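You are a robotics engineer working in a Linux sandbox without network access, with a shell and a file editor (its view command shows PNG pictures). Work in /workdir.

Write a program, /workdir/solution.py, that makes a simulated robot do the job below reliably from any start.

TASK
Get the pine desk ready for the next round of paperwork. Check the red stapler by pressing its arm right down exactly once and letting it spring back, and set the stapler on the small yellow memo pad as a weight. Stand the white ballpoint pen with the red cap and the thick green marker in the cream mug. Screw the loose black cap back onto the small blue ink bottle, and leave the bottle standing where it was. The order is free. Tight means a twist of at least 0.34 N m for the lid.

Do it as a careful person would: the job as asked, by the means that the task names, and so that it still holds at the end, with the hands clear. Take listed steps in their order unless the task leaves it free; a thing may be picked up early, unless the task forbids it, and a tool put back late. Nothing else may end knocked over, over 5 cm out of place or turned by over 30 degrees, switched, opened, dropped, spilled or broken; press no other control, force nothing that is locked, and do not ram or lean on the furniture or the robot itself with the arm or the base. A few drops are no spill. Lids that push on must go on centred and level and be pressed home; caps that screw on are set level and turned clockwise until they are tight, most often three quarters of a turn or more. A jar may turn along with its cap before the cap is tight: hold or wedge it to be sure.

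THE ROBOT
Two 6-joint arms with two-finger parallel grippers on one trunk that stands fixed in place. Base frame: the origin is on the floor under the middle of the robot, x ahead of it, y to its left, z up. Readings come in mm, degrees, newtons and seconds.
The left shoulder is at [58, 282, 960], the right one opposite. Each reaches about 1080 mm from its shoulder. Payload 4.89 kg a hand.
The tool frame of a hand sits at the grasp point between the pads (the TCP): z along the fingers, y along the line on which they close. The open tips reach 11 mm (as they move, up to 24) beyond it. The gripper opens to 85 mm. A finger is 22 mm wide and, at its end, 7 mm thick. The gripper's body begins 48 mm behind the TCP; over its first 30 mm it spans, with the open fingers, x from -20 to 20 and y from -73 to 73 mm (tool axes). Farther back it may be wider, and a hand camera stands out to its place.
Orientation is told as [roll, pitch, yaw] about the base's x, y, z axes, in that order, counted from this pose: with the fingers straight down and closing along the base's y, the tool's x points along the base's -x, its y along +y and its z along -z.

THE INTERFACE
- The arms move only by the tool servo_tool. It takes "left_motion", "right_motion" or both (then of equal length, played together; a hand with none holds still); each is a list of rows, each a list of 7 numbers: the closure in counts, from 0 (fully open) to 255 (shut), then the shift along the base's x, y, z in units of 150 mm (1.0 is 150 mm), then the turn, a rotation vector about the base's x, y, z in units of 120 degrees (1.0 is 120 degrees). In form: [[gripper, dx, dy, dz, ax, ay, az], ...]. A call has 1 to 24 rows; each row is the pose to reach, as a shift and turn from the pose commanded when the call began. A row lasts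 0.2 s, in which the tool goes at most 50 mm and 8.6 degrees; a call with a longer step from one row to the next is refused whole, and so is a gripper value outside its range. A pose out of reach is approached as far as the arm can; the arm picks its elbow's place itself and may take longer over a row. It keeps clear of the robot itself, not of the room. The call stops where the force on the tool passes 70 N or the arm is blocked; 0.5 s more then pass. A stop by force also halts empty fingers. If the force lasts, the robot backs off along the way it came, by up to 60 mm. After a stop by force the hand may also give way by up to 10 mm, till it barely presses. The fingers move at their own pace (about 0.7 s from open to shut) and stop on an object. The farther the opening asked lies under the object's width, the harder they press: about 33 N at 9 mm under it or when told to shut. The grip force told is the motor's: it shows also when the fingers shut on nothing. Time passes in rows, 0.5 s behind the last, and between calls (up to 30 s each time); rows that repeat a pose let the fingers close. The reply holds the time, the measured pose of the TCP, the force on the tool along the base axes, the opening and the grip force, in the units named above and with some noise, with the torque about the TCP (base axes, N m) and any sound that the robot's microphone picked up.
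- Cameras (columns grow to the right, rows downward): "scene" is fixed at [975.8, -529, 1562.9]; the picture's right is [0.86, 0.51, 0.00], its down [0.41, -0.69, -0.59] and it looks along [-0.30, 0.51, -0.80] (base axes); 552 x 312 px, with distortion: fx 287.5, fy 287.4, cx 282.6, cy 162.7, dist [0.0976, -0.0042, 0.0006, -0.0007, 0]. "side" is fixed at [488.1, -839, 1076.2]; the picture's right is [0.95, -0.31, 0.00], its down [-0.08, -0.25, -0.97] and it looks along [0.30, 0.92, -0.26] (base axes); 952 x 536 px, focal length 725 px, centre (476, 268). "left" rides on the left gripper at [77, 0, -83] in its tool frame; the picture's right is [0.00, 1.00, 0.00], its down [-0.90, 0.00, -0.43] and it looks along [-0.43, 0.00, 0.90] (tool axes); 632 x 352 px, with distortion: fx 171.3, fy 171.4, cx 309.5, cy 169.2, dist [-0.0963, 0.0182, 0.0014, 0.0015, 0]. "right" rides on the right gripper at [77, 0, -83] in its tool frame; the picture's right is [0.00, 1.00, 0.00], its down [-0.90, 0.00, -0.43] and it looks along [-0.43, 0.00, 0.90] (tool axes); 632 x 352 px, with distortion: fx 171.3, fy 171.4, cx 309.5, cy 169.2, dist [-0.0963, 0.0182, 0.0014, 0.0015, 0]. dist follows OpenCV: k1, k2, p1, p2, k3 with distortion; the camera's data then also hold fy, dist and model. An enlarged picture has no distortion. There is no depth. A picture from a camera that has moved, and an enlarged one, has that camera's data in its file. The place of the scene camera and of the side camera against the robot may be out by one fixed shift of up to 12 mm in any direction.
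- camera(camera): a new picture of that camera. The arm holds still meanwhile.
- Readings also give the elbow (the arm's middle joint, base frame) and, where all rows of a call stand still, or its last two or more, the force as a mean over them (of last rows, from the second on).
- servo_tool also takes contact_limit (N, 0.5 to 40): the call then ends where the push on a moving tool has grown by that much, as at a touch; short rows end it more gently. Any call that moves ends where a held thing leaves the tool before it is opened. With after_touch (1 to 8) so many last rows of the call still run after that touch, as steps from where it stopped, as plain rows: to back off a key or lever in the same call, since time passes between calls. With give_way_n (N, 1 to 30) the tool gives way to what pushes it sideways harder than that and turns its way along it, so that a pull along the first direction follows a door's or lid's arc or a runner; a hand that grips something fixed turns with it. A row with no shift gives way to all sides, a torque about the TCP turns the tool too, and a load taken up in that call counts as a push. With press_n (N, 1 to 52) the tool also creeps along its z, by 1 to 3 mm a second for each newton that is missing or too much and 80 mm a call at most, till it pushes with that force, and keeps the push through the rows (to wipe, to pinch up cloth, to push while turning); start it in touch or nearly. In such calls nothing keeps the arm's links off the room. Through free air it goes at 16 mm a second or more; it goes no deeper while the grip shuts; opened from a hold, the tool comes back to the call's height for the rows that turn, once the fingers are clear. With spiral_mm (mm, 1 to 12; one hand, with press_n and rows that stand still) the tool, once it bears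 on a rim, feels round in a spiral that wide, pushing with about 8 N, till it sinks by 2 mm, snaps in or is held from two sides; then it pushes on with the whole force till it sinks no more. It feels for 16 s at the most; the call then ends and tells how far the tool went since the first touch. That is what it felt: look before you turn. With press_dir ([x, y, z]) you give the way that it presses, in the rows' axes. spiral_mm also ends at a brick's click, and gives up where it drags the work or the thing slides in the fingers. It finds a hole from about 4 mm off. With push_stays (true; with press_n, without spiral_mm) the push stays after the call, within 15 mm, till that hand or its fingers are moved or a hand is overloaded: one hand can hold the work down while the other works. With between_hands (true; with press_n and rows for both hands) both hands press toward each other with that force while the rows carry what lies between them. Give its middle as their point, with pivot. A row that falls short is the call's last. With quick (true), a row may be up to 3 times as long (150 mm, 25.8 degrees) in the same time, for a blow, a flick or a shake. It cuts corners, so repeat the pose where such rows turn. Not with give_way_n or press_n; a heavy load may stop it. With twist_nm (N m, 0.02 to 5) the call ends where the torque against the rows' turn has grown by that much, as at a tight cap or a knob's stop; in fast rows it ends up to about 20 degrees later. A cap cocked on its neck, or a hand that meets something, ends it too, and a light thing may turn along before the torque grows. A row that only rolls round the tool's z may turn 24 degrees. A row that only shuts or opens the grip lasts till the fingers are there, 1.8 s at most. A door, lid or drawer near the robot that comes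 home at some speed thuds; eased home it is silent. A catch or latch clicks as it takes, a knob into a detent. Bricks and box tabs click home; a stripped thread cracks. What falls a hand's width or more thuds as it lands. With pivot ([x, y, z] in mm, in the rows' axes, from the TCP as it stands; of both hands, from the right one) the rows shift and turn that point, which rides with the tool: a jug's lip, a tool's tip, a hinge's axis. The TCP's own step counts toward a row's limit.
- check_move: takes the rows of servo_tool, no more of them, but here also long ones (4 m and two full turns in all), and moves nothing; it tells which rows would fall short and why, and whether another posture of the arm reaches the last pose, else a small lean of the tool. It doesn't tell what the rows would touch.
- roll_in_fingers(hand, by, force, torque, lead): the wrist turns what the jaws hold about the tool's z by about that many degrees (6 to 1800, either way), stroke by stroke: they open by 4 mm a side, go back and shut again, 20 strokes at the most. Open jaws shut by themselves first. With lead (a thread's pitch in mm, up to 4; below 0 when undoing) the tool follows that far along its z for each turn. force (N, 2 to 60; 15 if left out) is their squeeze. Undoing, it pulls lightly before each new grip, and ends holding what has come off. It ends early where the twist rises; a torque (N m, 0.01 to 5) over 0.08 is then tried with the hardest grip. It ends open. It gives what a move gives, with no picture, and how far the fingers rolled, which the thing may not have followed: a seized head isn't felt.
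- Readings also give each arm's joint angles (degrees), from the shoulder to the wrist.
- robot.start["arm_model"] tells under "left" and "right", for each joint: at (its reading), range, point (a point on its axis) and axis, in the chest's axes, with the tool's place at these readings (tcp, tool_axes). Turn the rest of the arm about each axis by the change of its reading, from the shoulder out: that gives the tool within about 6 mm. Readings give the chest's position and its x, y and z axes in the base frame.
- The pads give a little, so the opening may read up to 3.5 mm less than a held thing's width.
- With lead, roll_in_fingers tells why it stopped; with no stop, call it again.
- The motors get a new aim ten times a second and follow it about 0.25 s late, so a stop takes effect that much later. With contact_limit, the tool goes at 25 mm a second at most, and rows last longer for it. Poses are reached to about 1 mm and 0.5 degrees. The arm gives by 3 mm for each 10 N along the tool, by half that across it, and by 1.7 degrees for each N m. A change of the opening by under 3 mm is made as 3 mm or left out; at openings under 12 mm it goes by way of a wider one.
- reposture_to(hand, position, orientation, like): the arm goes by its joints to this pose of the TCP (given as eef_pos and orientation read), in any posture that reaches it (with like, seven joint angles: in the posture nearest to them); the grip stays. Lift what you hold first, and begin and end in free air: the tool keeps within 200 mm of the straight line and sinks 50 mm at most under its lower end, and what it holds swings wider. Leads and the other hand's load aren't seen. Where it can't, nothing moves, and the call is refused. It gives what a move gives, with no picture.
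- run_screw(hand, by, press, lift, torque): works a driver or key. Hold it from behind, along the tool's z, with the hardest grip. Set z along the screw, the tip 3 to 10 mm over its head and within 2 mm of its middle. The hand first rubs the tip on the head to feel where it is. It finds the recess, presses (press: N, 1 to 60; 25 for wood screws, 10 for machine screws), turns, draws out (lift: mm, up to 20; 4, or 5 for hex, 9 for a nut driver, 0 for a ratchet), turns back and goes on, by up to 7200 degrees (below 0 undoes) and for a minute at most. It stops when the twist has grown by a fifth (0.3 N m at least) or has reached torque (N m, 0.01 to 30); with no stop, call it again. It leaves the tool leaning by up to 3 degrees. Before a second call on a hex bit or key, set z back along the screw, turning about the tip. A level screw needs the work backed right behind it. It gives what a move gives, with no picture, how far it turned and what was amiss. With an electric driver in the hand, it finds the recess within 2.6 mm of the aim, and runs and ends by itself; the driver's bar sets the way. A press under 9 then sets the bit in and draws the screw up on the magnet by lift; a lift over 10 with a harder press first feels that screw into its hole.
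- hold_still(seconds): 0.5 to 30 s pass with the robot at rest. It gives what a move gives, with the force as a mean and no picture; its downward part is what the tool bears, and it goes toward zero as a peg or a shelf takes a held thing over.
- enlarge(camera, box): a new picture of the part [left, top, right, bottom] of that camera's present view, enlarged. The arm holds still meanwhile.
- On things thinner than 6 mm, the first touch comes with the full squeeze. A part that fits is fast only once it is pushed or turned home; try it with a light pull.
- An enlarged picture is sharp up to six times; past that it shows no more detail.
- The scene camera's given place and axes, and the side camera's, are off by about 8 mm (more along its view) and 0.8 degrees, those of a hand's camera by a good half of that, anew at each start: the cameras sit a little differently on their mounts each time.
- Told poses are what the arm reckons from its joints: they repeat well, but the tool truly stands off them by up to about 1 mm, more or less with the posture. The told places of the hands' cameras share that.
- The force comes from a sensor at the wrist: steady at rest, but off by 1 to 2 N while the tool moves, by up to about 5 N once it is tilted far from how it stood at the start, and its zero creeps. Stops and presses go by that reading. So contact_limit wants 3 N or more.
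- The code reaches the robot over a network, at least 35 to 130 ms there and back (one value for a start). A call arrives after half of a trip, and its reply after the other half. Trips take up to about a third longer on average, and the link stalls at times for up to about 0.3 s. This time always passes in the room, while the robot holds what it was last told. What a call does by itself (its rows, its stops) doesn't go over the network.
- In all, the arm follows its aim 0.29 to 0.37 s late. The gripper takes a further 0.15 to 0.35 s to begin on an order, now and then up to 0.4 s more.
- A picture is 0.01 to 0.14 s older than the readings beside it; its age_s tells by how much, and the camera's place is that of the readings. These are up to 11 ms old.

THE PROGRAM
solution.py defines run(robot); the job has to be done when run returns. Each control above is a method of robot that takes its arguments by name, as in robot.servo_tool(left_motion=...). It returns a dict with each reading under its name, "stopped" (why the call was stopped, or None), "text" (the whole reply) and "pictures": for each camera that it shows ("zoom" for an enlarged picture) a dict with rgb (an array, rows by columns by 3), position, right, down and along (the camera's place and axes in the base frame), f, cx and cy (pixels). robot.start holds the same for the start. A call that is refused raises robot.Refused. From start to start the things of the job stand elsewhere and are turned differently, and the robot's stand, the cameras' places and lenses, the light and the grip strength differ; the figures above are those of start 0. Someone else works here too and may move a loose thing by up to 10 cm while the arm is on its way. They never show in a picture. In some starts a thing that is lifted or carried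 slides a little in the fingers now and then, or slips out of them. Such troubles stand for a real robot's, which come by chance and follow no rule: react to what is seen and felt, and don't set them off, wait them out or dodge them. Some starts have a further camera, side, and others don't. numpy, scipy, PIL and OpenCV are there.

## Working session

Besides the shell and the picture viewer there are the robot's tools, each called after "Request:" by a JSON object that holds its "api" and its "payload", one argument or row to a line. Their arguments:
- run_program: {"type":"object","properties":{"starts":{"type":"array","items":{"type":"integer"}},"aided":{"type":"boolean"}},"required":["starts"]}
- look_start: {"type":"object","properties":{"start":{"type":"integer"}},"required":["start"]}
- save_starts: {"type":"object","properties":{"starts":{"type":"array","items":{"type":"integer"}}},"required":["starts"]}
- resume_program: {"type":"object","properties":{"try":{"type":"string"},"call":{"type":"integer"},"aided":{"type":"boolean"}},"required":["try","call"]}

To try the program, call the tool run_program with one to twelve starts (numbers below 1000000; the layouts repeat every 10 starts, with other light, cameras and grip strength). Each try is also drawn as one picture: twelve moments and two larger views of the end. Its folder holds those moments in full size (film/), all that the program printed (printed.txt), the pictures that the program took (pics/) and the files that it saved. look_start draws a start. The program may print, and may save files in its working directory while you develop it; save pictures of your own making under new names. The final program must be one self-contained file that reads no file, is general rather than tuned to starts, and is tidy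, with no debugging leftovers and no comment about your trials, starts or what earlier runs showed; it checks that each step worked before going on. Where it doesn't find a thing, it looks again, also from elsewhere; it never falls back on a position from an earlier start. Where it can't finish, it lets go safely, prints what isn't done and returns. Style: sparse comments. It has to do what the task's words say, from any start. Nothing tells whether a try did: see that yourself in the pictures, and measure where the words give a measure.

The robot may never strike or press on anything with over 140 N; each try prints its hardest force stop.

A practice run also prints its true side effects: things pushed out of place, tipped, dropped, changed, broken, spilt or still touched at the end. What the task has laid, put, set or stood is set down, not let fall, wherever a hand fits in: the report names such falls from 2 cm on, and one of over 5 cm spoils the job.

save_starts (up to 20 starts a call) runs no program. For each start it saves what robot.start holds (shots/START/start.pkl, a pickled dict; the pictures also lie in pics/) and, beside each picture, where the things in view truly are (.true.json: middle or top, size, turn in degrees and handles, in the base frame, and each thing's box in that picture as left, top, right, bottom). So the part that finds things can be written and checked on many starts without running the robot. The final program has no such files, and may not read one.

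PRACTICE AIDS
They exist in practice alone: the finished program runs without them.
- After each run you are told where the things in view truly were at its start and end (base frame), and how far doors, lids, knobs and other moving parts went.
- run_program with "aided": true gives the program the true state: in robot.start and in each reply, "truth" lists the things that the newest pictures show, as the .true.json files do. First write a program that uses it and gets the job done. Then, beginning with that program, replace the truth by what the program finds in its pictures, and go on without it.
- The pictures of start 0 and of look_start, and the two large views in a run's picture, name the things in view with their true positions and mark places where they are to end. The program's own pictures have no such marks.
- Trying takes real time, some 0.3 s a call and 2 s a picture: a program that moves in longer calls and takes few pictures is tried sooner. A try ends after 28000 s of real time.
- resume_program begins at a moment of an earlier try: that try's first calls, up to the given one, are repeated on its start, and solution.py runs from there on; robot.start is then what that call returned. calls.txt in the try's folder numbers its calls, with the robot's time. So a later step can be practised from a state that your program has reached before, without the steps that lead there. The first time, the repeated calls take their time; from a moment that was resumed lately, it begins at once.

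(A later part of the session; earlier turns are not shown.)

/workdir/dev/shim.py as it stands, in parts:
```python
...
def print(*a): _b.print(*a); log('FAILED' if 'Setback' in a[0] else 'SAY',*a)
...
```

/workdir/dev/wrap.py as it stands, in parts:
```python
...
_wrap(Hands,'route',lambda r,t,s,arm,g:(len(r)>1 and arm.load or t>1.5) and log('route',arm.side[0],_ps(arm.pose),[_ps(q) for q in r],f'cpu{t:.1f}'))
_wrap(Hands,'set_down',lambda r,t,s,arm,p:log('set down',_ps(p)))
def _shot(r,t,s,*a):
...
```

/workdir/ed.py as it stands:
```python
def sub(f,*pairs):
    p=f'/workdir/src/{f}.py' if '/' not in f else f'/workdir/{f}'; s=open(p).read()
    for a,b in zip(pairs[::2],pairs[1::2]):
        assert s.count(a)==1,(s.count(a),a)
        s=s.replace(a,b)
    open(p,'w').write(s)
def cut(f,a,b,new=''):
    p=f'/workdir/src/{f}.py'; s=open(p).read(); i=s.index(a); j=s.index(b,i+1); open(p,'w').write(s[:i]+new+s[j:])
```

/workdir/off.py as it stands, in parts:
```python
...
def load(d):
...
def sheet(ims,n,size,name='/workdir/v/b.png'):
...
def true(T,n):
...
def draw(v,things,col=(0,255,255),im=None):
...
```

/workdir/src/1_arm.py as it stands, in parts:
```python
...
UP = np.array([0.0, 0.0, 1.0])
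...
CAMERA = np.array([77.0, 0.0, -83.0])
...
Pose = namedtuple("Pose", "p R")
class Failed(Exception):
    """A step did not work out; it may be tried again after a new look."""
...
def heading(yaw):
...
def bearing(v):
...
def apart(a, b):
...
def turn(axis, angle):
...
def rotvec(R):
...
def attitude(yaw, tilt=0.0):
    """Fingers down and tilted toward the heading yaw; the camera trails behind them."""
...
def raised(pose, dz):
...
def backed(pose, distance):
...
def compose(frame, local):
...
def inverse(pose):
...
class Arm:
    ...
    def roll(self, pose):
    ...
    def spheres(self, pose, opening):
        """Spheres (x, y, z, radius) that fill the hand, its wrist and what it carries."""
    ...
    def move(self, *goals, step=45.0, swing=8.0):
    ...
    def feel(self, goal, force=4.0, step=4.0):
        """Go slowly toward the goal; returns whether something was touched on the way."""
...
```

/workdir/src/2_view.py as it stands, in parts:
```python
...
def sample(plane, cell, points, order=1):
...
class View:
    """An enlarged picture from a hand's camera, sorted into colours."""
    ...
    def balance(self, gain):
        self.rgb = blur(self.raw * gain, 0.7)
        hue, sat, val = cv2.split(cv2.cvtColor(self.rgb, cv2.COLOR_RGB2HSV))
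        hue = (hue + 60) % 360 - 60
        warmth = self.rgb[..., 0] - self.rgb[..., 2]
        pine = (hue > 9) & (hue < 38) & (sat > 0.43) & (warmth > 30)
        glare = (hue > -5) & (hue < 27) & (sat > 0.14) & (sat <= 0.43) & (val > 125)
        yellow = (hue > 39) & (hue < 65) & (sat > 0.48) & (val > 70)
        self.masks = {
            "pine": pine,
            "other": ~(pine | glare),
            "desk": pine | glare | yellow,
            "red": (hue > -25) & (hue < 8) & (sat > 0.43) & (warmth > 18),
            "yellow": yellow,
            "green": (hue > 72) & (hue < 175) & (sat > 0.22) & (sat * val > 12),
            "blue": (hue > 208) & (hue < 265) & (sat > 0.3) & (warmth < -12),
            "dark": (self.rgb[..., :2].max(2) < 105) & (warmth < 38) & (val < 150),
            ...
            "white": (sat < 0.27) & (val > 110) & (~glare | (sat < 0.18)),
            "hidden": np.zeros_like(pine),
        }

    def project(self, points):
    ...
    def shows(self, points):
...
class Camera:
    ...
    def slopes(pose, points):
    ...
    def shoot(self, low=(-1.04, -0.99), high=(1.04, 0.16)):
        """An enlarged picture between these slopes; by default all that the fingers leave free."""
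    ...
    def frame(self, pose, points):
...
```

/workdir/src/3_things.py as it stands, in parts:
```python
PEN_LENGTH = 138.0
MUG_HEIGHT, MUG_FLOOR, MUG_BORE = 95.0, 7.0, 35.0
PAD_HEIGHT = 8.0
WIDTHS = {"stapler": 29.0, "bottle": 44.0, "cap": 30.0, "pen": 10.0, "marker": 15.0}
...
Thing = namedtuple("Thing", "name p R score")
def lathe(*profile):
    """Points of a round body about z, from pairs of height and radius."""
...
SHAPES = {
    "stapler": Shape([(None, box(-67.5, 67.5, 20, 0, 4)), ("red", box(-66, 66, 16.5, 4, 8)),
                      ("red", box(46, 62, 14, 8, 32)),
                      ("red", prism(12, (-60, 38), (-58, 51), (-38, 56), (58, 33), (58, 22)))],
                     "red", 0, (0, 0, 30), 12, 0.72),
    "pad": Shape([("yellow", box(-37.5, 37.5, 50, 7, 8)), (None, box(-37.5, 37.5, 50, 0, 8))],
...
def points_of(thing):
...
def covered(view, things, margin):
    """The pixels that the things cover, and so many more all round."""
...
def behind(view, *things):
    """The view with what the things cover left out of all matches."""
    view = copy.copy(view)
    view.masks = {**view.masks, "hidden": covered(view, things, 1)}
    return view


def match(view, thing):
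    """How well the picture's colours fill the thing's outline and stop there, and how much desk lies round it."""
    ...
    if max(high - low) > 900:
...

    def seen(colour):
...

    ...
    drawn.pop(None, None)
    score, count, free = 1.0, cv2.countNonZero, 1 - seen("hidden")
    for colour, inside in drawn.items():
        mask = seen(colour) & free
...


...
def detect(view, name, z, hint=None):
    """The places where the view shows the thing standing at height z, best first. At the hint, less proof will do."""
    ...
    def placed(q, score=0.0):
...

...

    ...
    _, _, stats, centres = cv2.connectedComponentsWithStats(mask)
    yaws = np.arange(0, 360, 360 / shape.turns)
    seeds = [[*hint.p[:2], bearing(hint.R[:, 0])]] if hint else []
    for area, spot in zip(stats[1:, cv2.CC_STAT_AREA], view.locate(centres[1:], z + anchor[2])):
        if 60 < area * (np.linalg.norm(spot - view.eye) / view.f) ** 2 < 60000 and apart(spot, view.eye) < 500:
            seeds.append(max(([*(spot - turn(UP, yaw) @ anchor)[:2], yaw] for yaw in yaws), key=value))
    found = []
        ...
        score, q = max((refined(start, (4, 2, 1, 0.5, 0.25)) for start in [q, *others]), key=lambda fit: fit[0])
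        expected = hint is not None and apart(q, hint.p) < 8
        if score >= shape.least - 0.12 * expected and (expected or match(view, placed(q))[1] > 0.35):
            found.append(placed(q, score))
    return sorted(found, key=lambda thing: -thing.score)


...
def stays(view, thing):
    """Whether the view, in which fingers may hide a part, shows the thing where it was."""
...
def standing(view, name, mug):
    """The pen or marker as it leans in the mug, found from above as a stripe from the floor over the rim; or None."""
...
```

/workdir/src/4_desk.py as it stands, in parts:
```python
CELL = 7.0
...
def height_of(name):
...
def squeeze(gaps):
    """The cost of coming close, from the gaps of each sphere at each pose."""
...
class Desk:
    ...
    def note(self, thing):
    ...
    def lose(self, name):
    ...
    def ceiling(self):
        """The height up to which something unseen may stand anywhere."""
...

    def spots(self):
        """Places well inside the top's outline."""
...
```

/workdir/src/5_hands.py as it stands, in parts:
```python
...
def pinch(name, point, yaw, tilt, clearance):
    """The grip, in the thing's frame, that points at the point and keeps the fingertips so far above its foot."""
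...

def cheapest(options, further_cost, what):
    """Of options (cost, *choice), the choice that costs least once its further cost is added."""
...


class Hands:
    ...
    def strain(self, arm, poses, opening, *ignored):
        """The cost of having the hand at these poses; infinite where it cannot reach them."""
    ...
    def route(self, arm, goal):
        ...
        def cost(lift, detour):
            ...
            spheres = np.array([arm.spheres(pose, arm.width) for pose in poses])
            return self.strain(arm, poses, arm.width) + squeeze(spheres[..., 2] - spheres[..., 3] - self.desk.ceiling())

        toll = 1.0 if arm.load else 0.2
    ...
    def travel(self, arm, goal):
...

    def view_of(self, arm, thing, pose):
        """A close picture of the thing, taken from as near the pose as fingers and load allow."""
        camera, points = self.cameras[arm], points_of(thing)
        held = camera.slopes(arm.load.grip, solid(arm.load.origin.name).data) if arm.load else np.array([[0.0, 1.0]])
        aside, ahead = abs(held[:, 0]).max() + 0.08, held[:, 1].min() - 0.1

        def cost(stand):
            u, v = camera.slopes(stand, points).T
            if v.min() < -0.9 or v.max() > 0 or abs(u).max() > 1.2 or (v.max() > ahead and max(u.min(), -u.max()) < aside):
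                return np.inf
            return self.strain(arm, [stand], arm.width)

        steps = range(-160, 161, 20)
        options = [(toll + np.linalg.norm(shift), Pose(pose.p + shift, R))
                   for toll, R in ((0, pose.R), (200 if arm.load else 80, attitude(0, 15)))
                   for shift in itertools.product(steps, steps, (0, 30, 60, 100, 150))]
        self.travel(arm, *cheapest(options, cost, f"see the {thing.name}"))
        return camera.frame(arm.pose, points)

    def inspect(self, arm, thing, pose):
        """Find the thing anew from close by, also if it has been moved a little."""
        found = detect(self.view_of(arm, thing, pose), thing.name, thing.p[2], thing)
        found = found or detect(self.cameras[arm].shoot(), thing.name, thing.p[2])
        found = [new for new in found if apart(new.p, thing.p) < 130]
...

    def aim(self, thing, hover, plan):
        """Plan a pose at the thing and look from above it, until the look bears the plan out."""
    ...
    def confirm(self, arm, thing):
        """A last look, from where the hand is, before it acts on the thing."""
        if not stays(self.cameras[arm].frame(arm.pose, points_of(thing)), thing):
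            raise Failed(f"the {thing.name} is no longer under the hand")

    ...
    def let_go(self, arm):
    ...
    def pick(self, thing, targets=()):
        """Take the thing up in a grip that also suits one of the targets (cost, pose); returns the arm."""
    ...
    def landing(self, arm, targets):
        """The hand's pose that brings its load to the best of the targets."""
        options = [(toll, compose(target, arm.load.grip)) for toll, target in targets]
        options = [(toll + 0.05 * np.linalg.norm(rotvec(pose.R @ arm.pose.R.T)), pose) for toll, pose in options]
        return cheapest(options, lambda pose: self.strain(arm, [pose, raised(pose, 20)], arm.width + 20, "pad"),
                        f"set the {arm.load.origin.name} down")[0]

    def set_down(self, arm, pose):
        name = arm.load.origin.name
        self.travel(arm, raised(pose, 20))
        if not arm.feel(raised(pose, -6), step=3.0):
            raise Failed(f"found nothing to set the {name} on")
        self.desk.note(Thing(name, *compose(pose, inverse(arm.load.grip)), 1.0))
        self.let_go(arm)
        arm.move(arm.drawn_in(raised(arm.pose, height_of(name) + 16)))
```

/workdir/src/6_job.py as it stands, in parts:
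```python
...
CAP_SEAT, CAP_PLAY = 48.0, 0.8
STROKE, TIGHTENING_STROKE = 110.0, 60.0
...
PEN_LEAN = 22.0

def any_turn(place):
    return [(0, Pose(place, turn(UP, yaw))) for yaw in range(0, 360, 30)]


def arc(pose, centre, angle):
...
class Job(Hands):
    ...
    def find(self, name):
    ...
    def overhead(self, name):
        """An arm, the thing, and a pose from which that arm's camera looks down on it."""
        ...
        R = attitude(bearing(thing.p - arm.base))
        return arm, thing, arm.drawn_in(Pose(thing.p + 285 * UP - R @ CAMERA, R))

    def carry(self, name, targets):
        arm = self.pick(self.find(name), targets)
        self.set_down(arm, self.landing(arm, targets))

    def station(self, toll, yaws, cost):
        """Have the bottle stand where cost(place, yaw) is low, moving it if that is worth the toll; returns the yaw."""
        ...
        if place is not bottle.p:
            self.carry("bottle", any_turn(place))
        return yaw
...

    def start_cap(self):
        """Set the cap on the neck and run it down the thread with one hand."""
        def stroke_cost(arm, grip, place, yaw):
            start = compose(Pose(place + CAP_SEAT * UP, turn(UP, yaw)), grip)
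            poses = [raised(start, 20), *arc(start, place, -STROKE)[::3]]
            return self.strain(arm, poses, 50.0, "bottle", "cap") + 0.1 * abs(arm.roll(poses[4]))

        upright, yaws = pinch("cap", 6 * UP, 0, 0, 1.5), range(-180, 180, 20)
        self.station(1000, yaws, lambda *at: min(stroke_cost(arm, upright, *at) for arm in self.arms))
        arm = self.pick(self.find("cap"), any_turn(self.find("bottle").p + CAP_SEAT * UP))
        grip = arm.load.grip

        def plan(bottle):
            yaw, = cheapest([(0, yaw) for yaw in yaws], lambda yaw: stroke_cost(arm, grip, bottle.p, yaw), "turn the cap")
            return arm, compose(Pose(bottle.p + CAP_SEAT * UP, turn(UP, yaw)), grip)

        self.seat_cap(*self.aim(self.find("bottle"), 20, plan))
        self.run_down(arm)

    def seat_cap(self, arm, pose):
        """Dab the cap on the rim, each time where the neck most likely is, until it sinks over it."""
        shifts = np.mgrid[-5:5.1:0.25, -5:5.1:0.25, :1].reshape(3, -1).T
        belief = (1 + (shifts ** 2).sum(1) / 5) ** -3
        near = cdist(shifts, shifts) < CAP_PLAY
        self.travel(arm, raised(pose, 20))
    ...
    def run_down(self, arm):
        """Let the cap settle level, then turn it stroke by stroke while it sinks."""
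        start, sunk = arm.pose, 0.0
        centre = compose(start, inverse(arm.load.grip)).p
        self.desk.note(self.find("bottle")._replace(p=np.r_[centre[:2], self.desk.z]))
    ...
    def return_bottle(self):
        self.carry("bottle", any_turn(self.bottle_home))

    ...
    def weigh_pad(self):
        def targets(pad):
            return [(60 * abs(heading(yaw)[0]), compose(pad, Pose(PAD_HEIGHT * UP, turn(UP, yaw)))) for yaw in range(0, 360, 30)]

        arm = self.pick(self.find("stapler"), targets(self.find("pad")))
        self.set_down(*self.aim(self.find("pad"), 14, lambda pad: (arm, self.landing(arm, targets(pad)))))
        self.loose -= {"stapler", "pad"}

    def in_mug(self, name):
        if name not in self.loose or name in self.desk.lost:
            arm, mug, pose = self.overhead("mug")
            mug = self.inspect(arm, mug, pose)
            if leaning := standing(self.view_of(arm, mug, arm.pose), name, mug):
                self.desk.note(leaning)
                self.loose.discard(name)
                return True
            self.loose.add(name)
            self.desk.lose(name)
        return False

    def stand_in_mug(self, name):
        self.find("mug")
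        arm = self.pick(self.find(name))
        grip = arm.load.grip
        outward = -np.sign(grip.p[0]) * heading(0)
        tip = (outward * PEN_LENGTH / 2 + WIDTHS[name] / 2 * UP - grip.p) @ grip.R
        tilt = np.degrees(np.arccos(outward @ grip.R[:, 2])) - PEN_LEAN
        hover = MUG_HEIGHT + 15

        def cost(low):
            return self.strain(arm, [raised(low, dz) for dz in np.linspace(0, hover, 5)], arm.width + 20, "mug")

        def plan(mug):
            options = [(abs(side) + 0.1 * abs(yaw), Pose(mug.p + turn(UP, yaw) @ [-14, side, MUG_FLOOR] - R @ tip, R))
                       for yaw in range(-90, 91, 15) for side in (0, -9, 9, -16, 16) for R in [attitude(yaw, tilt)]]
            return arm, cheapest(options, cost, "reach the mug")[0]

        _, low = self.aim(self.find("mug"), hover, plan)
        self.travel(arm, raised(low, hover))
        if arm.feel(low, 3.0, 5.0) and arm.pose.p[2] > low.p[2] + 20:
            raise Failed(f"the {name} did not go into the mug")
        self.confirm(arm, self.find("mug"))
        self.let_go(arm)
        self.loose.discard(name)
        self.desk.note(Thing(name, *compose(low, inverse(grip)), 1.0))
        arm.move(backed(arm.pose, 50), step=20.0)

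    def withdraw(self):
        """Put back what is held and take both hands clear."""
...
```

View /workdir/runs/015_start1/film.png

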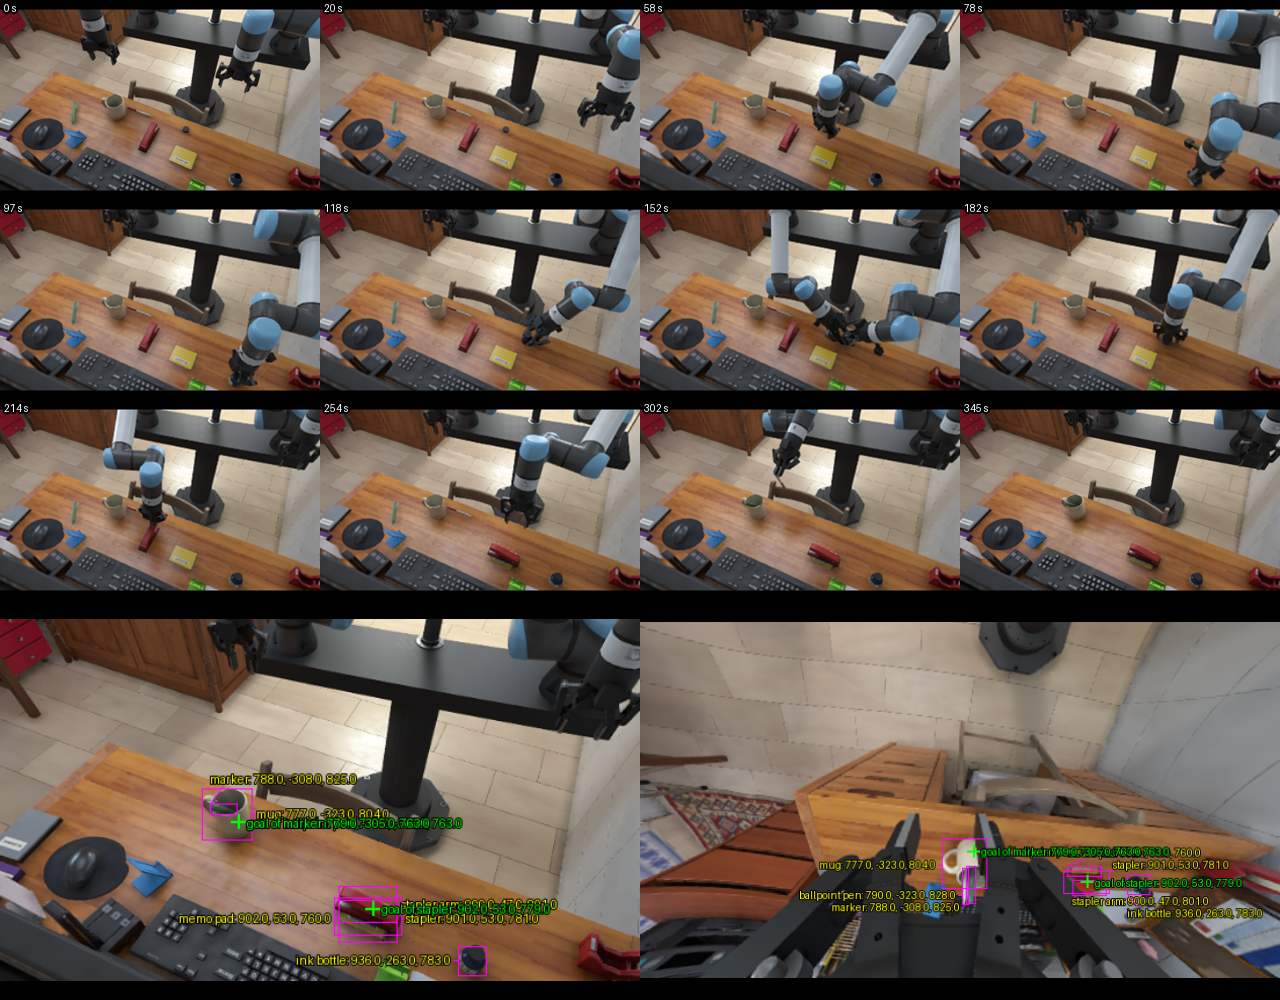

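```bash
cd /workdir && python3 - <<'E'
from ed import sub,cut
sub('2_view','''            "hidden": np.zeros_like(pine),
''','')
sub('3_things','''    """The view with what the things cover left out of all matches."""''','''    """The view with what the things cover, or its frame cuts off, left out of all matches."""''',
'"hidden": covered(view, things, 1)','"free": ~covered(view, things, 1)',
'''    score, count, free = 1.0, cv2.countNonZero, 1 - seen("hidden")
''','''    free = seen("free") if "free" in view.masks else 1
    score, count = 1.0, cv2.countNonZero
''',
'''    yaws = np.arange(0, 360, 360 / shape.turns)
    seeds = [[*hint.p[:2], bearing(hint.R[:, 0])]] if hint else []
''','''    yaws, first = np.arange(0, 360, 360 / shape.turns), bearing(hint.R[:, 0]) if hint else 0.0
    seeds = [[*hint.p[:2], first]] if hint else []
''',
'''yaw] for yaw in yaws), key=value))''','''yaw] for yaw in first + yaws), key=value))''',
'''        expected = hint is not None and apart(q, hint.p) < 8
        if score >= shape.least - 0.12 * expected and (expected or match(view, placed(q))[1] > 0.35):
''','''        if hint and apart(q, hint.p) < 8:
            proven = score > shape.least - 0.12
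        else:
            proven = score > shape.least and match(view, placed(q))[1] > 0.35
        if proven and view.shows(points_of(placed(q))).mean() > 0.8:
''')
sub('4_desk','''    def spots(self):''','''    def brink(self, points):
        """The cost of holding something at these points, from where it might fall off the desk."""
        return np.maximum(45 - sample(self.inset, CELL, points), 0).sum() / 2

    def spots(self):''')
sub('5_hands','''            return self.strain(arm, poses, arm.width) + squeeze(spheres[..., 2] - spheres[..., 3] - self.desk.ceiling())
''','''            return (self.strain(arm, poses, arm.width) + squeeze(spheres[..., 2] - spheres[..., 3] - self.desk.ceiling())
                    + (self.desk.brink(np.array([pose.p for pose in poses])) if arm.load else 0))
''',
'''detect(self.cameras[arm].shoot(), thing.name, thing.p[2])''','''detect(self.cameras[arm].shoot(), thing.name, thing.p[2], thing)''',
'''        if not stays(self.cameras[arm].frame(arm.pose, points_of(thing)), thing):
''','''        view = self.cameras[arm].frame(arm.pose, points_of(thing))
        if not stays(behind(view, carried(arm, arm.pose)) if arm.load else view, thing):
''',
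'''        self.desk.note(Thing(name, *compose(pose, inverse(arm.load.grip)), 1.0))
''','''        self.desk.note(carried(arm, pose))
''',
'''def cheapest(''','''def carried(arm, pose):
    """The arm's load as it lies when the hand is at the pose."""
    return Thing(arm.load.origin.name, *compose(pose, inverse(arm.load.grip)), 1.0)


def cheapest(''',
'''        options = [(toll + 0.05 * np.linalg.norm(rotvec(pose.R @ arm.pose.R.T)), pose) for toll, pose in options]
''','''        options = [(toll + 0.1 * abs(arm.roll(pose) - arm.roll(arm.pose)), pose) for toll, pose in options]
''',
'''    def set_down(self, arm, pose):
        name = arm.load.origin.name
        self.travel(arm, raised(pose, 20))
''','''    def set_down(self, arm, pose, support=None):
        name = arm.load.origin.name
        self.travel(arm, raised(pose, 20))
        if support:
            self.confirm(arm, support)
''')
cut('5_hands','    def view_of(','    def inspect(','''    def view_of(self, arm, thing, pose):
        """A close picture of the thing, taken from as near the pose as leaves it clear of the fingers."""
        camera, points = self.cameras[arm], points_of(thing)

        def cost(stand):
            u, v = camera.slopes(stand, points).T
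            if v.min() < -0.9 or v.max() > 0 or abs(u).max() > 1.2:
                return np.inf
            return self.strain(arm, [stand], arm.width)

        steps = range(-160, 161, 20)
        options = [(toll + np.linalg.norm(shift), Pose(pose.p + shift, R)) for toll, R in ((0, pose.R), (80, attitude(0, 15)))
                   for shift in itertools.product(steps, steps, (0, 30, 60, 100, 150))]
        self.travel(arm, *cheapest(options, cost, f"see the {thing.name}"))
        return camera.frame(arm.pose, points)

''')
sub('6_job','''def any_turn(place):
    return [(0, Pose(place, turn(UP, yaw))) for yaw in range(0, 360, 30)]
''','''def any_turn(place, toll):
    """Targets for a round thing, at this toll for each degree that it ends turned by."""
    return [(toll * abs(yaw), Pose(place, turn(UP, yaw))) for yaw in range(-180, 180, 30)]
''',
'self.carry("bottle", any_turn(place))','self.carry("bottle", any_turn(place, 1))',
'any_turn(self.bottle_home))','any_turn(self.bottle_home, 3))',
'''        arm = self.pick(self.find("stapler"), targets(self.find("pad")))
        self.set_down(*self.aim(self.find("pad"), 14, lambda pad: (arm, self.landing(arm, targets(pad)))))
''','',
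'''        def targets(pad):
            return [(60 * abs(heading(yaw)[0]), compose(pad, Pose(PAD_HEIGHT * UP, turn(UP, yaw)))) for yaw in range(0, 360, 30)]

''','''        pad = self.inspect(*self.overhead("pad"))
        self.carry("stapler", [(60 * abs(heading(yaw)[0]), compose(pad, Pose(PAD_HEIGHT * UP, turn(UP, yaw))))
                               for yaw in range(0, 360, 30)], pad)
''',
'''    def carry(self, name, targets):''','''    def carry(self, name, targets, support=None):''',
'''self.landing(arm, targets))''','''self.landing(arm, targets), support)''',
'thing.p + 285 * UP - R @ CAMERA','thing.p + (height_of(name) + 190) * UP - R @ CAMERA')
cut('6_job','    def start_cap(','    def seat_cap(','''    def start_cap(self):
        """Set the cap on the neck and run it down the thread with one hand."""
        def seat(grip, place, yaw):
            return compose(Pose(place + CAP_SEAT * UP, turn(UP, yaw)), grip)

        def cost(arm, grip, place, yaw):
            start = seat(grip, place, yaw)
            poses = [raised(start, 20), *arc(start, place, -STROKE)[::3]]
            return self.strain(arm, poses, 50.0, "bottle", "cap") + 0.1 * abs(arm.roll(poses[4]))

        def plan(bottle, grip, arms):
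            options = [(0, arm, grip, bottle.p, yaw) for arm in arms for yaw in yaws]
            arm, *choice = cheapest(options, cost, "turn the cap")
            return arm, seat(*choice)

        upright, yaws = pinch("cap", 6 * UP, 0, 0, 1.5), range(-180, 180, 30)
        self.station(1000, yaws, lambda *at: min(cost(arm, upright, *at) for arm in self.arms))
        self.aim(self.find("bottle"), 30, lambda bottle: plan(bottle, upright, self.arms))
        bottle = self.find("bottle")
        arm = self.pick(self.find("cap"), any_turn(bottle.p + CAP_SEAT * UP, 0))
        self.seat_cap(*plan(bottle, arm.load.grip, [arm]))
        self.run_down(arm)

''')
sub('6_job','''        self.travel(arm, raised(pose, 20))
        for _ in range(36):''','''        self.travel(arm, raised(pose, 20))
        self.confirm(arm, self.find("bottle"))
        for _ in range(36):''',
'centre = compose(start, inverse(arm.load.grip)).p','centre = carried(arm, start).p')
cut('6_job','    def in_mug(','    def withdraw(','''    def in_mug(self, name):
        arm, mug, pose = self.overhead("mug")
        mug = self.inspect(arm, mug, pose)
        if name in self.loose and name in self.desk.things:
            return False
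        for shift in [0, *(40 * heading(yaw) for yaw in (60, 180, 300))]:
            if leaning := standing(self.view_of(arm, mug, Pose(pose.p + shift, pose.R)), name, mug):
                self.desk.note(leaning)
                self.loose.discard(name)
                return True
        self.loose.add(name)
        self.desk.lose(name)
        return False

    def stand_in_mug(self, name):
        """Take the pen or marker near one end and lower it, leaning, until it is on the mug's floor."""
        mug = self.find("mug")
        arm = self.pick(self.find(name))
        grip = arm.load.grip
        outward = -np.sign(grip.p[0]) * heading(0)
        tip = (outward * PEN_LENGTH / 2 + WIDTHS[name] / 2 * UP - grip.p) @ grip.R
        tilt = np.degrees(np.arccos(outward @ grip.R[:, 2])) - PEN_LEAN
        hover = MUG_HEIGHT + 15

        def cost(low):
            return self.strain(arm, [raised(low, dz) for dz in np.linspace(0, hover, 5)], arm.width + 20, "mug")

        options = [(abs(side) + 0.1 * abs(yaw), Pose(mug.p + turn(UP, yaw) @ [-14, side, MUG_FLOOR] - R @ tip, R))
                   for yaw in range(-90, 91, 15) for side in (0, -9, 9, -16, 16) for R in [attitude(yaw, tilt)]]
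        low, = cheapest(options, cost, "reach the mug")
        self.travel(arm, raised(low, hover))
        if arm.feel(low, 3.0, 5.0) and arm.pose.p[2] > low.p[2] + 25:
            raise Failed(f"the {name} did not go into the mug")
        self.confirm(arm, mug)
        self.desk.note(carried(arm, arm.pose))
        self.loose.discard(name)
        self.let_go(arm)
        arm.move(backed(arm.pose, 50), step=20.0)

''')
E
./mk
```

```text
(no output)
```

Request:
{"api": "run_program", "payload": {
  "starts": [12,19],
  "aided": true
}}

```text
start 12: the program crashed; ended at 304 s after 189 calls; force stops 0; side effects: none; picture: runs/016_start12/film.png
truly, at the start (base frame, mm): stapler arm middle [905.0, -22.0, 786.0], turned to -0.0 degrees (shut 0.0, open 7.0); stapler middle [911.0, -22.0, 767.0], turned -93.0 degrees; memo pad middle [941.0, 146.0, 754.0], turned -93.0 degrees; ballpoint pen middle [795.0, -125.0, 754.0], turned 87.0 degrees; mug top [840.0, -219.0, 757.0], turned -93.0 degrees; marker middle [817.0, -610.0, 757.0], turned 70.0 degrees; ink bottle middle [898.0, 385.0, 776.0], turned -133.0 degrees; mug middle [839.0, -236.0, 797.0], turned -93.0 degrees; blue phone stand back rest middle [1029.0, -315.0, 800.0], turned to 27.0 degrees (shut 10.0, open 84.0); blue phone stand middle [1029.0, -315.0, 757.0], turned -108.0 degrees; keyboard number pad zero key middle [1070.0, -180.0, 770.0], slid to -0.0 (shut 0.0, open 3.0); keyboard right key middle [1072.0, -145.0, 770.0], slid to -0.0 (shut 0.0, open 3.0); lid middle [809.0, 114.0, 755.0], turned -93.0 degrees; keyboard number pad three key middle [1087.0, -219.0, 770.0], slid to -0.0 (shut 0.0, open 3.0); keyboard number pad two key middle [1088.0, -200.0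, 770.0], slid to -0.0 (shut 0.0, open 3.0); keyboard down key middle [1073.0, -126.0, 770.0], slid to -0.0 (shut 0.0, open 3.0)
truly, at the end (base frame, mm): stapler arm middle [905.0, -22.0, 786.0], turned to -0.0 degrees (shut 0.0, open 7.0); stapler middle [911.0, -22.0, 767.0], turned -93.0 degrees; memo pad middle [941.0, 146.0, 754.0], turned -93.0 degrees; ballpoint pen middle [795.0, -125.0, 754.0], turned 87.0 degrees; mug top [840.0, -219.0, 757.0], turned -93.0 degrees; marker middle [817.0, -610.0, 757.0], turned 70.0 degrees; ink bottle middle [815.0, 317.0, 776.0], turned 142.0 degrees; lid middle [815.0, 317.0, 801.0], turned -4.0 degrees; green phone stand back rest middle [1051.0, 227.0, 800.0], turned to 27.0 degrees (shut 10.0, open 84.0); green phone stand middle [1051.0, 227.0, 757.0], turned -93.0 degrees; tape dispenser middle [871.0, 615.0, 781.0], turned 177.0 degrees; keyboard control key middle [1091.0, 169.0, 770.0], slid to -0.0 (shut 0.0, open 3.0); pine desk left first drawer middle [991.0, 474.0, 624.0], slid to 0.0 (shut 0.0, open 400.0); letter middle [1012.0, 579.0, 803.0], turned -3.0 degrees; letter middle [1013.0, 589.0, 811.0], turned -3.0 degrees; blank sheet middle [1129.0, 402.0, 750.0], its own corners [[1015.0, 260.0, 750.0], [1225.0, 248.0, 750.0], [1242.0, 544.0, 750.0], [1033.0, 557.0, 750.0]], 100% lying open
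truly, parts that move: stapler arm turns from 0 (shut) to 7 (open) degrees: -0 at the start, -0 to -0 on the way, -0 at the end; blue phone stand back rest turns from 10 (shut) to 84 (open) degrees: 27 at the start, 27 to 27 on the way, 27 at the end; keyboard number pad zero key slides from 0 (shut) to 3 (open) mm: -0 at the start, -0 to -0 on the way, -0 at the end; keyboard right key slides from 0 (shut) to 3 (open) mm: -0 at the start, -0 to -0 on the way, -0 at the end; keyboard number pad three key slides from 0 (shut) to 3 (open) mm: -0 at the start, -0 to -0 on the way, -0 at the end; keyboard number pad two key slides from 0 (shut) to 3 (open) mm: -0 at the start, -0 to -0 on the way, -0 at the end; keyboard down key slides from 0 (shut) to 3 (open) mm: -0 at the start, -0 to -0 on the way, -0 at the end; mouse left button slides from 0 (shut) to 2 (open) mm: -0 at the start, -0 to -0 on the way, -0 at the end
Setback: the cap did not go onto the neck
Traceback (most recent call last):
  File "solution.py", line 1310, in run
    try: _run(_Spy(robot))
         ~~~~^^^^^^^^^^^^^
  File "solution.py", line 1240, in run
    undone = [goal for goal, steps in goals.items() if not job.achieve(*steps)]
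                                                           ~~~~~~~~~~~^^^^^^^^
  File "solution.py", line 1220, in achieve
    act()
    ~~~^^
  File "solution.py", line 993, in screw_cap
    self.tighten_cap()
    ~~~~~~~~~~~~~~~~^^
  File "solution.py", line 1070, in tighten_cap
    yaw = self.station(60, range(-45, 46, 15), cost)
  File "solution.py", line 987, in station
    self.carry("bottle", any_turn(place, 1))
    ~~~~~~~~~~^^^^^^^^^^^^^^^^^^^^^^^^^^^^^^
  File "solution.py", line 974, in carry
    self.set_down(arm, self.landing(arm, targets), support)
    ~~~~~~~~~~~~~^^^^^^^^^^^^^^^^^^^^^^^^^^^^^^^^^^^^^^^^^^
  File "solution.py", line 1292, in g
    t=_t.process_time(); r=f(*a,**k); post(r,_t.process_time()-t,*a); return r
                                      ~~~~^^^^^^^^^^^^^^^^^^^^^^^^^^
TypeError: <lambda>() takes 5 positional arguments but 6 were given

start 19: the program crashed; ended at 127 s after 69 calls; force stops 0; side effects: none; picture: runs/016_start19/film.png
truly, at the start (base frame, mm): stapler arm middle [871.0, 24.0, 793.0], turned to -0.0 degrees (shut 0.0, open 7.0); stapler middle [877.0, 24.0, 773.0], turned -93.0 degrees; memo pad middle [906.0, 193.0, 760.0], turned -93.0 degrees; ballpoint pen middle [762.0, -79.0, 761.0], turned 87.0 degrees; mug top [808.0, -173.0, 763.0], turned -93.0 degrees; marker middle [743.0, -536.0, 764.0], turned 71.0 degrees; ink bottle middle [887.0, 413.0, 783.0], turned -44.0 degrees; lid middle [774.0, 159.0, 762.0], turned -93.0 degrees; mug middle [807.0, -191.0, 804.0], turned -93.0 degrees; green phone stand back rest middle [1015.0, 275.0, 807.0], turned to 27.0 degrees (shut 10.0, open 84.0); green phone stand middle [1015.0, 275.0, 763.0], turned -93.0 degrees; tape dispenser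 middle [831.0, 661.0, 788.0], turned 177.0 degrees; keyboard control key middle [1055.0, 217.0, 776.0], slid to -0.0 (shut 0.0, open 3.0)
truly, at the end (base frame, mm): stapler arm middle [871.0, 24.0, 793.0], turned to -0.0 degrees (shut 0.0, open 7.0); stapler middle [877.0, 24.0, 773.0], turned -93.0 degrees; memo pad middle [906.0, 193.0, 760.0], turned -93.0 degrees; ballpoint pen middle [762.0, -79.0, 761.0], turned 87.0 degrees; mug top [808.0, -173.0, 763.0], turned -93.0 degrees; marker middle [743.0, -536.0, 764.0], turned 71.0 degrees; ink bottle middle [816.0, 318.0, 783.0], turned -48.0 degrees; lid middle [816.0, 318.0, 808.0], turned 107.0 degrees; green phone stand back rest middle [1015.0, 275.0, 807.0], turned to 27.0 degrees (shut 10.0, open 84.0); green phone stand middle [1015.0, 275.0, 763.0], turned -93.0 degrees; keyboard control key middle [1055.0, 217.0, 776.0], slid to -0.0 (shut 0.0, open 3.0); keyboard shift key middle [1076.0, 213.0, 776.0], slid to -0.0 (shut 0.0, open 3.0); keyboard z key middle [1075.0, 182.0, 776.0], slid to -0.0 (shut 0.0, open 3.0); keyboard x key middle [1074.0, 163.0, 776.0], slid to -0.0 (shut 0.0, open 3.0); keyboard a key middle [1094.0, 187.0, 776.0], slid to -0.0 (shut 0.0, open 3.0); keyboard c key middle [1073.0, 145.0, 776.0], slid to -0.0 (shut 0.0, open 3.0)
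truly, parts that move: stapler arm turns from 0 (shut) to 7 (open) degrees: -0 at the start, -0 to -0 on the way, -0 at the end; green phone stand back rest turns from 10 (shut) to 84 (open) degrees: 27 at the start, 27 to 27 on the way, 27 at the end; keyboard control key slides from 0 (shut) to 3 (open) mm: -0 at the start, -0 to -0 on the way, -0 at the end; mouse left button slides from 0 (shut) to 2 (open) mm: -0 at the start, -0 to -0 on the way, -0 at the end; mouse right button slides from 0 (shut) to 2 (open) mm: -0 at the start, -0 to -0 on the way, -0 at the end; blue phone stand back rest turns from 10 (shut) to 84 (open) degrees: 27 at the start, 27 to 27 on the way, 27 at the end; memo holder jaw turns from 0 (shut) to 25 (open) degrees: -0 at the start, -0 to -0 on the way, -0 at the end; keyboard number pad three key slides from 0 (shut) to 3 (open) mm: -0 at the start, -0 to -0 on the way, -0 at the end
Traceback (most recent call last):
  File "solution.py", line 1310, in run
    try: _run(_Spy(robot))
         ~~~~^^^^^^^^^^^^^
  File "solution.py", line 1240, in run
    undone = [goal for goal, steps in goals.items() if not job.achieve(*steps)]
                                                           ~~~~~~~~~~~^^^^^^^^
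  File "solution.py", line 1220, in achieve
    act()
    ~~~^^
  File "solution.py", line 993, in screw_cap
    self.tighten_cap()
    ~~~~~~~~~~~~~~~~^^
  File "solution.py", line 1070, in tighten_cap
    yaw = self.station(60, range(-45, 46, 15), cost)
  File "solution.py", line 987, in station
    self.carry("bottle", any_turn(place, 1))
    ~~~~~~~~~~^^^^^^^^^^^^^^^^^^^^^^^^^^^^^^
  File "solution.py", line 974, in carry
    self.set_down(arm, self.landing(arm, targets), support)
    ~~~~~~~~~~~~~^^^^^^^^^^^^^^^^^^^^^^^^^^^^^^^^^^^^^^^^^^
  File "solution.py", line 1292, in g
    t=_t.process_time(); r=f(*a,**k); post(r,_t.process_time()-t,*a); return r
                                      ~~~~^^^^^^^^^^^^^^^^^^^^^^^^^^
TypeError: <lambda>() takes 5 positional arguments but 6 were given
```

```bash
cd /workdir && sed -i "s/lambda r,t,s,arm,p:log('set down'/lambda r,t,s,arm,p,*a:log('set down'/" dev/wrap.py && ./ev 016_start12 "cap|bottle|EVENT|route|!" 130 | grep -v stock | awk 'NR<16 || NR>42'; ./ev 016_start19 "cap|bottle|EVENT|route|!" 130 | grep -v stock
```

```text
== 016_start12
[27 59] inspect l [900 405 883] y60 t-0 bottle [ 1.7 -0.6 0. ] 0 s0.97 cpu0.1
[29 62] inspect l [830 113 832] y0 t-0 cap [ 2.8 -1.5 0. ] 0 s0.89 cpu0.1
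[32 65] stays cap 0.88 2
[33 67] shut cap l [812 113 775] y0 t-0 29.7 [0. 0.5 0.5] (29.7, 0.1)
[34 68] route l [812 113 795] y0 t-0 [[812 113 855] y0 t-0, [900 383 855] y60 t0, [900 383 843] y60 t0] cpu0.2
[36 73] stays bottle 0.83 0
[38 75] feel cap True [-0.2 -0.7 9.1] [0.1 0.2 0.8] {c: [899, 381, 808], yaw: -33, tilt: 0, z: [803, 814]}
[40 78] feel cap True [-0.3 0.1 9.2] [-0.8 -0.1 0.5] {c: [899, 382, 808], yaw: -34, tilt: 0, z: [803, 814]}
[42 80] feel cap True [-0.3 0.1 9. ] [-0.7 0.2 0.7] {c: [900, 382, 808], yaw: -34, tilt: 0, z: [803, 814]}
[44 83] feel cap True [ 0.6 -0.2 9.2] [-0.4 0.7 0.5] {c: [898, 382, 808], yaw: -33, tilt: 0, z: [803, 814]}
[46 86] feel cap True [-0.1 0.1 9.1] [-0.5 0.3 0.3] {c: [900, 380, 808], yaw: -34, tilt: 0, z: [803, 814]}
[48 88] feel cap True [-0. -0. 8.9] [-0.4 0.3 0. ] {c: [900, 383, 808], yaw: -33, tilt: 0, z: [803, 814]}
[50 91] feel cap True [-0.4 0.1 8.9] [-0.8 0. 0.5] {c: [898, 380, 808], yaw: -34, tilt: 0, z: [803, 814]}
[52 94] feel cap True [0.4 0.4 9. ] [-0.3 0.5 0.3] {c: [898, 384, 808], yaw: -34, tilt: 0, z: [803, 814]}
[108 167] feel cap True [0.3 0.2 8.9] [-0.7 0.1 1.1] {c: [903, 383, 808], yaw: -34, tilt: 0, z: [803, 814]}
[108 167] FAILED Setback: the cap did not go onto the neck
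[109 168] route l [904 385 828] y60 t-0 [[904 385 855] y60 t-0, [811 112 855] y0 t0, [811 112 795] y0 t0] cpu0.3
[111 174] feel cap True [-0.3 -0.6 6. ] [-0.1 0.6 1.2] {c: [809, 111, 755], yaw: -93, tilt: 0, z: [750, 761]}
[139 220] inspect l [899 404 883] y60 t-0 bottle [ 1.5 -0.4 0. ] 0 s0.97 cpu0.1
[141 223] inspect l [830 109 832] y0 t-0 cap [ 1.3 -1.4 0. ] 0 s0.89 cpu0.1
[144 226] stays cap 0.89 0
[145 228] shut cap l [810 110 775] y0 t-0 29.7 [-0.4 0.4 0.8] (29.6, 0)
[146 229] route l [810 110 795] y0 t-0 [[810 110 855] y0 t-0, [899 385 855] y60 t0, [899 385 843] y60 t0] cpu0.2
[148 234] stays bottle 0.85 0
[150 236] feel cap True [0.1 0.2 8.8] [-0.2 0.3 1.3] {c: [899, 384, 808], yaw: -35, tilt: 0, z: [803, 814]}
[152 239] feel cap True [0.2 0.1 9. ] [-0.5 0. 1.3] {c: [898, 383, 808], yaw: -34, tilt: 0, z: [803, 814]}
[154 241] feel cap True [-0.2 0.7 9. ] [-0.5 0.4 2.2] {c: [897, 385, 808], yaw: -34, tilt: 0, z: [803, 814]}
[156 244] feel cap True [-0.4 -0.8 9.1] [-0.3 0.1 0.6] {c: [899, 382, 808], yaw: -34, tilt: 0, z: [803, 814]}
[158 247] feel cap True [-0.1 0.4 4.3] [-0.2 0.2 0.6] {c: [899, 385, 804], yaw: -34, tilt: 0, z: [798, 809]}
[161 251] shut cap l [900 386 823] y60 t0 29.7 [-0.1 0.3 0.5] (30.2, 0.1)
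[167 264] shut cap l [900 386 823] y60 t0 29.7 [-0.6 0.3 0.2] (30.1, 0)
[173 277] shut cap l [900 386 823] y60 t0 29.7 [0.1 0.2 1. ] (29.9, 0)
[180 289] inspect l [920 386 880] y0 t-0 bottle [ 1. -1.5 0. ] -0 s0.98 cpu0.1
[183 294] stays bottle 0.89 0
[184 296] shut bottle l [903 384 777] y0 t-0 43.7 [0.3 0.3 0.7] (29.4, 0.1)
[187 301] feel bottle True [ 0.5 -0.2 6.1] [0.4 0.5 1. ] {c: [815, 317, 776], yaw: 142, tilt: 0, z: [750, 803]}
 ink bottle {c: [815, 317, 776], yaw: 142, tilt: 0, z: [750, 803]} 
== 016_start19
[27 59] inspect l [887 434 888] y60 t-0 bottle [-0.7 -1.2 -0.3] 0 s0.97 cpu0.1
[29 62] inspect l [793 160 837] y0 t-0 cap [-0.2 0.3 -0.3] 0 s0.90 cpu0.1
[32 65] stays cap 0.9 0
[33 67] shut cap l [774 159 780] y0 t-0 29.7 [0. 0.1 0.1] (29.5, 0.1)
[34 68] route l [774 159 800] y0 t-0 [[774 159 860] y0 t-0, [886 412 860] y60 t-0, [886 412 848] y60 t-0] cpu0.3
[36 72] stays bottle 0.84 0
[38 75] feel cap True [-0.6 -0.1 9. ] [-0.2 -0.2 0.1] {c: [885, 412, 815], yaw: -33, tilt: 0, z: [809, 820]}
[40 78] feel cap True [0.5 0.4 8.9] [-0.5 0.2 0.4] {c: [887, 412, 815], yaw: -33, tilt: 0, z: [809, 820]}
[42 80] feel cap True [-0.6 0.1 8.9] [0.2 0.3 0.2] {c: [886, 411, 815], yaw: -33, tilt: 0, z: [809, 821]}
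[44 84] feel cap True [ 0.5 -0.6 4.5] [ 0.1 -0.3 0.5] {c: [886, 412, 810], yaw: -33, tilt: 0, z: [805, 816]}
[47 88] shut cap l [886 412 828] y60 t-0 29.7 [-0.1 -0.1 0.1] (29.7, 0.1)
[53 101] shut cap l [886 412 828] y60 t-0 29.7 [-0.2 -0.4 -0.2] (30.4, 0.1)
[60 112] inspect l [907 412 885] y0 t-0 bottle [-0.7 -0.1 -0.3] 0 s0.97 cpu0.1
[63 117] stays bottle 0.83 0
[64 119] shut bottle l [886 413 782] y0 t-0 42.9 [-0.3 0. 0.4] (29.4, 0)
[67 125] feel bottle True [0. 0.5 6.1] [-0.3 -0.5 0. ] {c: [817, 318, 783], yaw: -48, tilt: 0, z: [756, 809]}
 ink bottle {c: [816, 318, 783], yaw: -48, tilt: 0, z: [756, 809]} 
```

```bash
cd /workdir && cat > t10.py <<'E'
from off import *
old=SHAPES['cap']; new=old._replace(parts=[("dark", lathe((9, 15), (11, 14.5))),(None,lathe((0,15),(10,15)))])
ims=[]
for d in sorted(glob.glob('runs/01[3-6]_*')):
    d=d[5:]
    for p in load(d):
        if p['tag'] in('close','low') and p['n']<34 or d=='016_start12' and p['n'] in(141,144):
            v=View(p['pic'],p['mount'],p['gain']); t=true(p['truth'],'cap')
            if not v.shows(points_of(t)).all(): continue
            out=[]
            for s in(old,new):
                SHAPES['cap']=s; f=detect(v,'cap',t.p[2],t._replace(p=t.p+[2,1,0]))[0]; out+=[(f.p-t.p)[:2],round(f.score,2)]
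            print(d,p['n'],*out)
            im=draw(v,[f]); c=np.int64(v.project(f.p+5*UP)); ims.append(im[max(c[1]-110,0):c[1]+110,c[0]-110:c[0]+110])
sheet(ims[-16:],8,(220,220))
E
python3 t10.py | tail -22
```

```text
013_start8 27 [-0.27 -0.09] 0.92 [ 0.02 -0.03] 0.99
013_start8 30 [1.14 0.31] 0.94 [0.51 0.47] 0.96
013_start9 27 [-0.02  0.61] 0.91 [-0.27  0.62] 1.0
013_start9 30 [0.25 1.09] 0.93 [0.  1.1] 0.95
014_start0 27 [-0.75  1.1 ] 0.9 [-0.84  0.83] 0.98
014_start0 30 [-0.77  0.6 ] 0.95 [-0.64  0.46] 0.98
014_start1 27 [ 0.22 -0.39] 0.91 [ 0.3  -0.55] 0.99
014_start1 30 [ 1.07 -0.4 ] 0.89 [ 0.97 -0.47] 0.9
014_start2 27 [0.9  0.12] 0.91 [0.2  0.09] 0.99
014_start2 30 [0.98 0.55] 0.94 [1.07 0.29] 0.97
014_start9 27 [0.62 0.63] 0.9 [-0.02  0.61] 0.99
014_start9 30 [-0.01  0.86] 0.93 [-0.44  0.7 ] 0.99
015_start0 27 [-0.58  1.18] 0.9 [-0.59  0.93] 0.97
015_start0 30 [-0.52  0.59] 0.94 [-0.77  0.6 ] 0.98
015_start1 27 [ 0.37 -1.2 ] 0.91 [ 0.16 -0.93] 0.99
015_start1 30 [ 1.26 -0.68] 0.89 [ 1.26 -0.92] 0.89
016_start12 29 [ 2.27 -1.47] 0.89 [ 1.37 -1.47] 0.98
016_start12 32 [ 1.57 -1.07] 0.89 [ 1.13 -1.21] 0.89
016_start12 141 [ 1.33 -1.46] 0.89 [ 0.24 -1.24] 0.98
016_start12 144 [ 0.7  -0.68] 0.9 [ 0.43 -0.92] 0.91
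016_start19 29 [-0.33  0.34] 0.9 [-0.83  0.37] 0.99
016_start19 32 [-0.77  0.64] 0.89 [-0.8   0.15] 0.94
```

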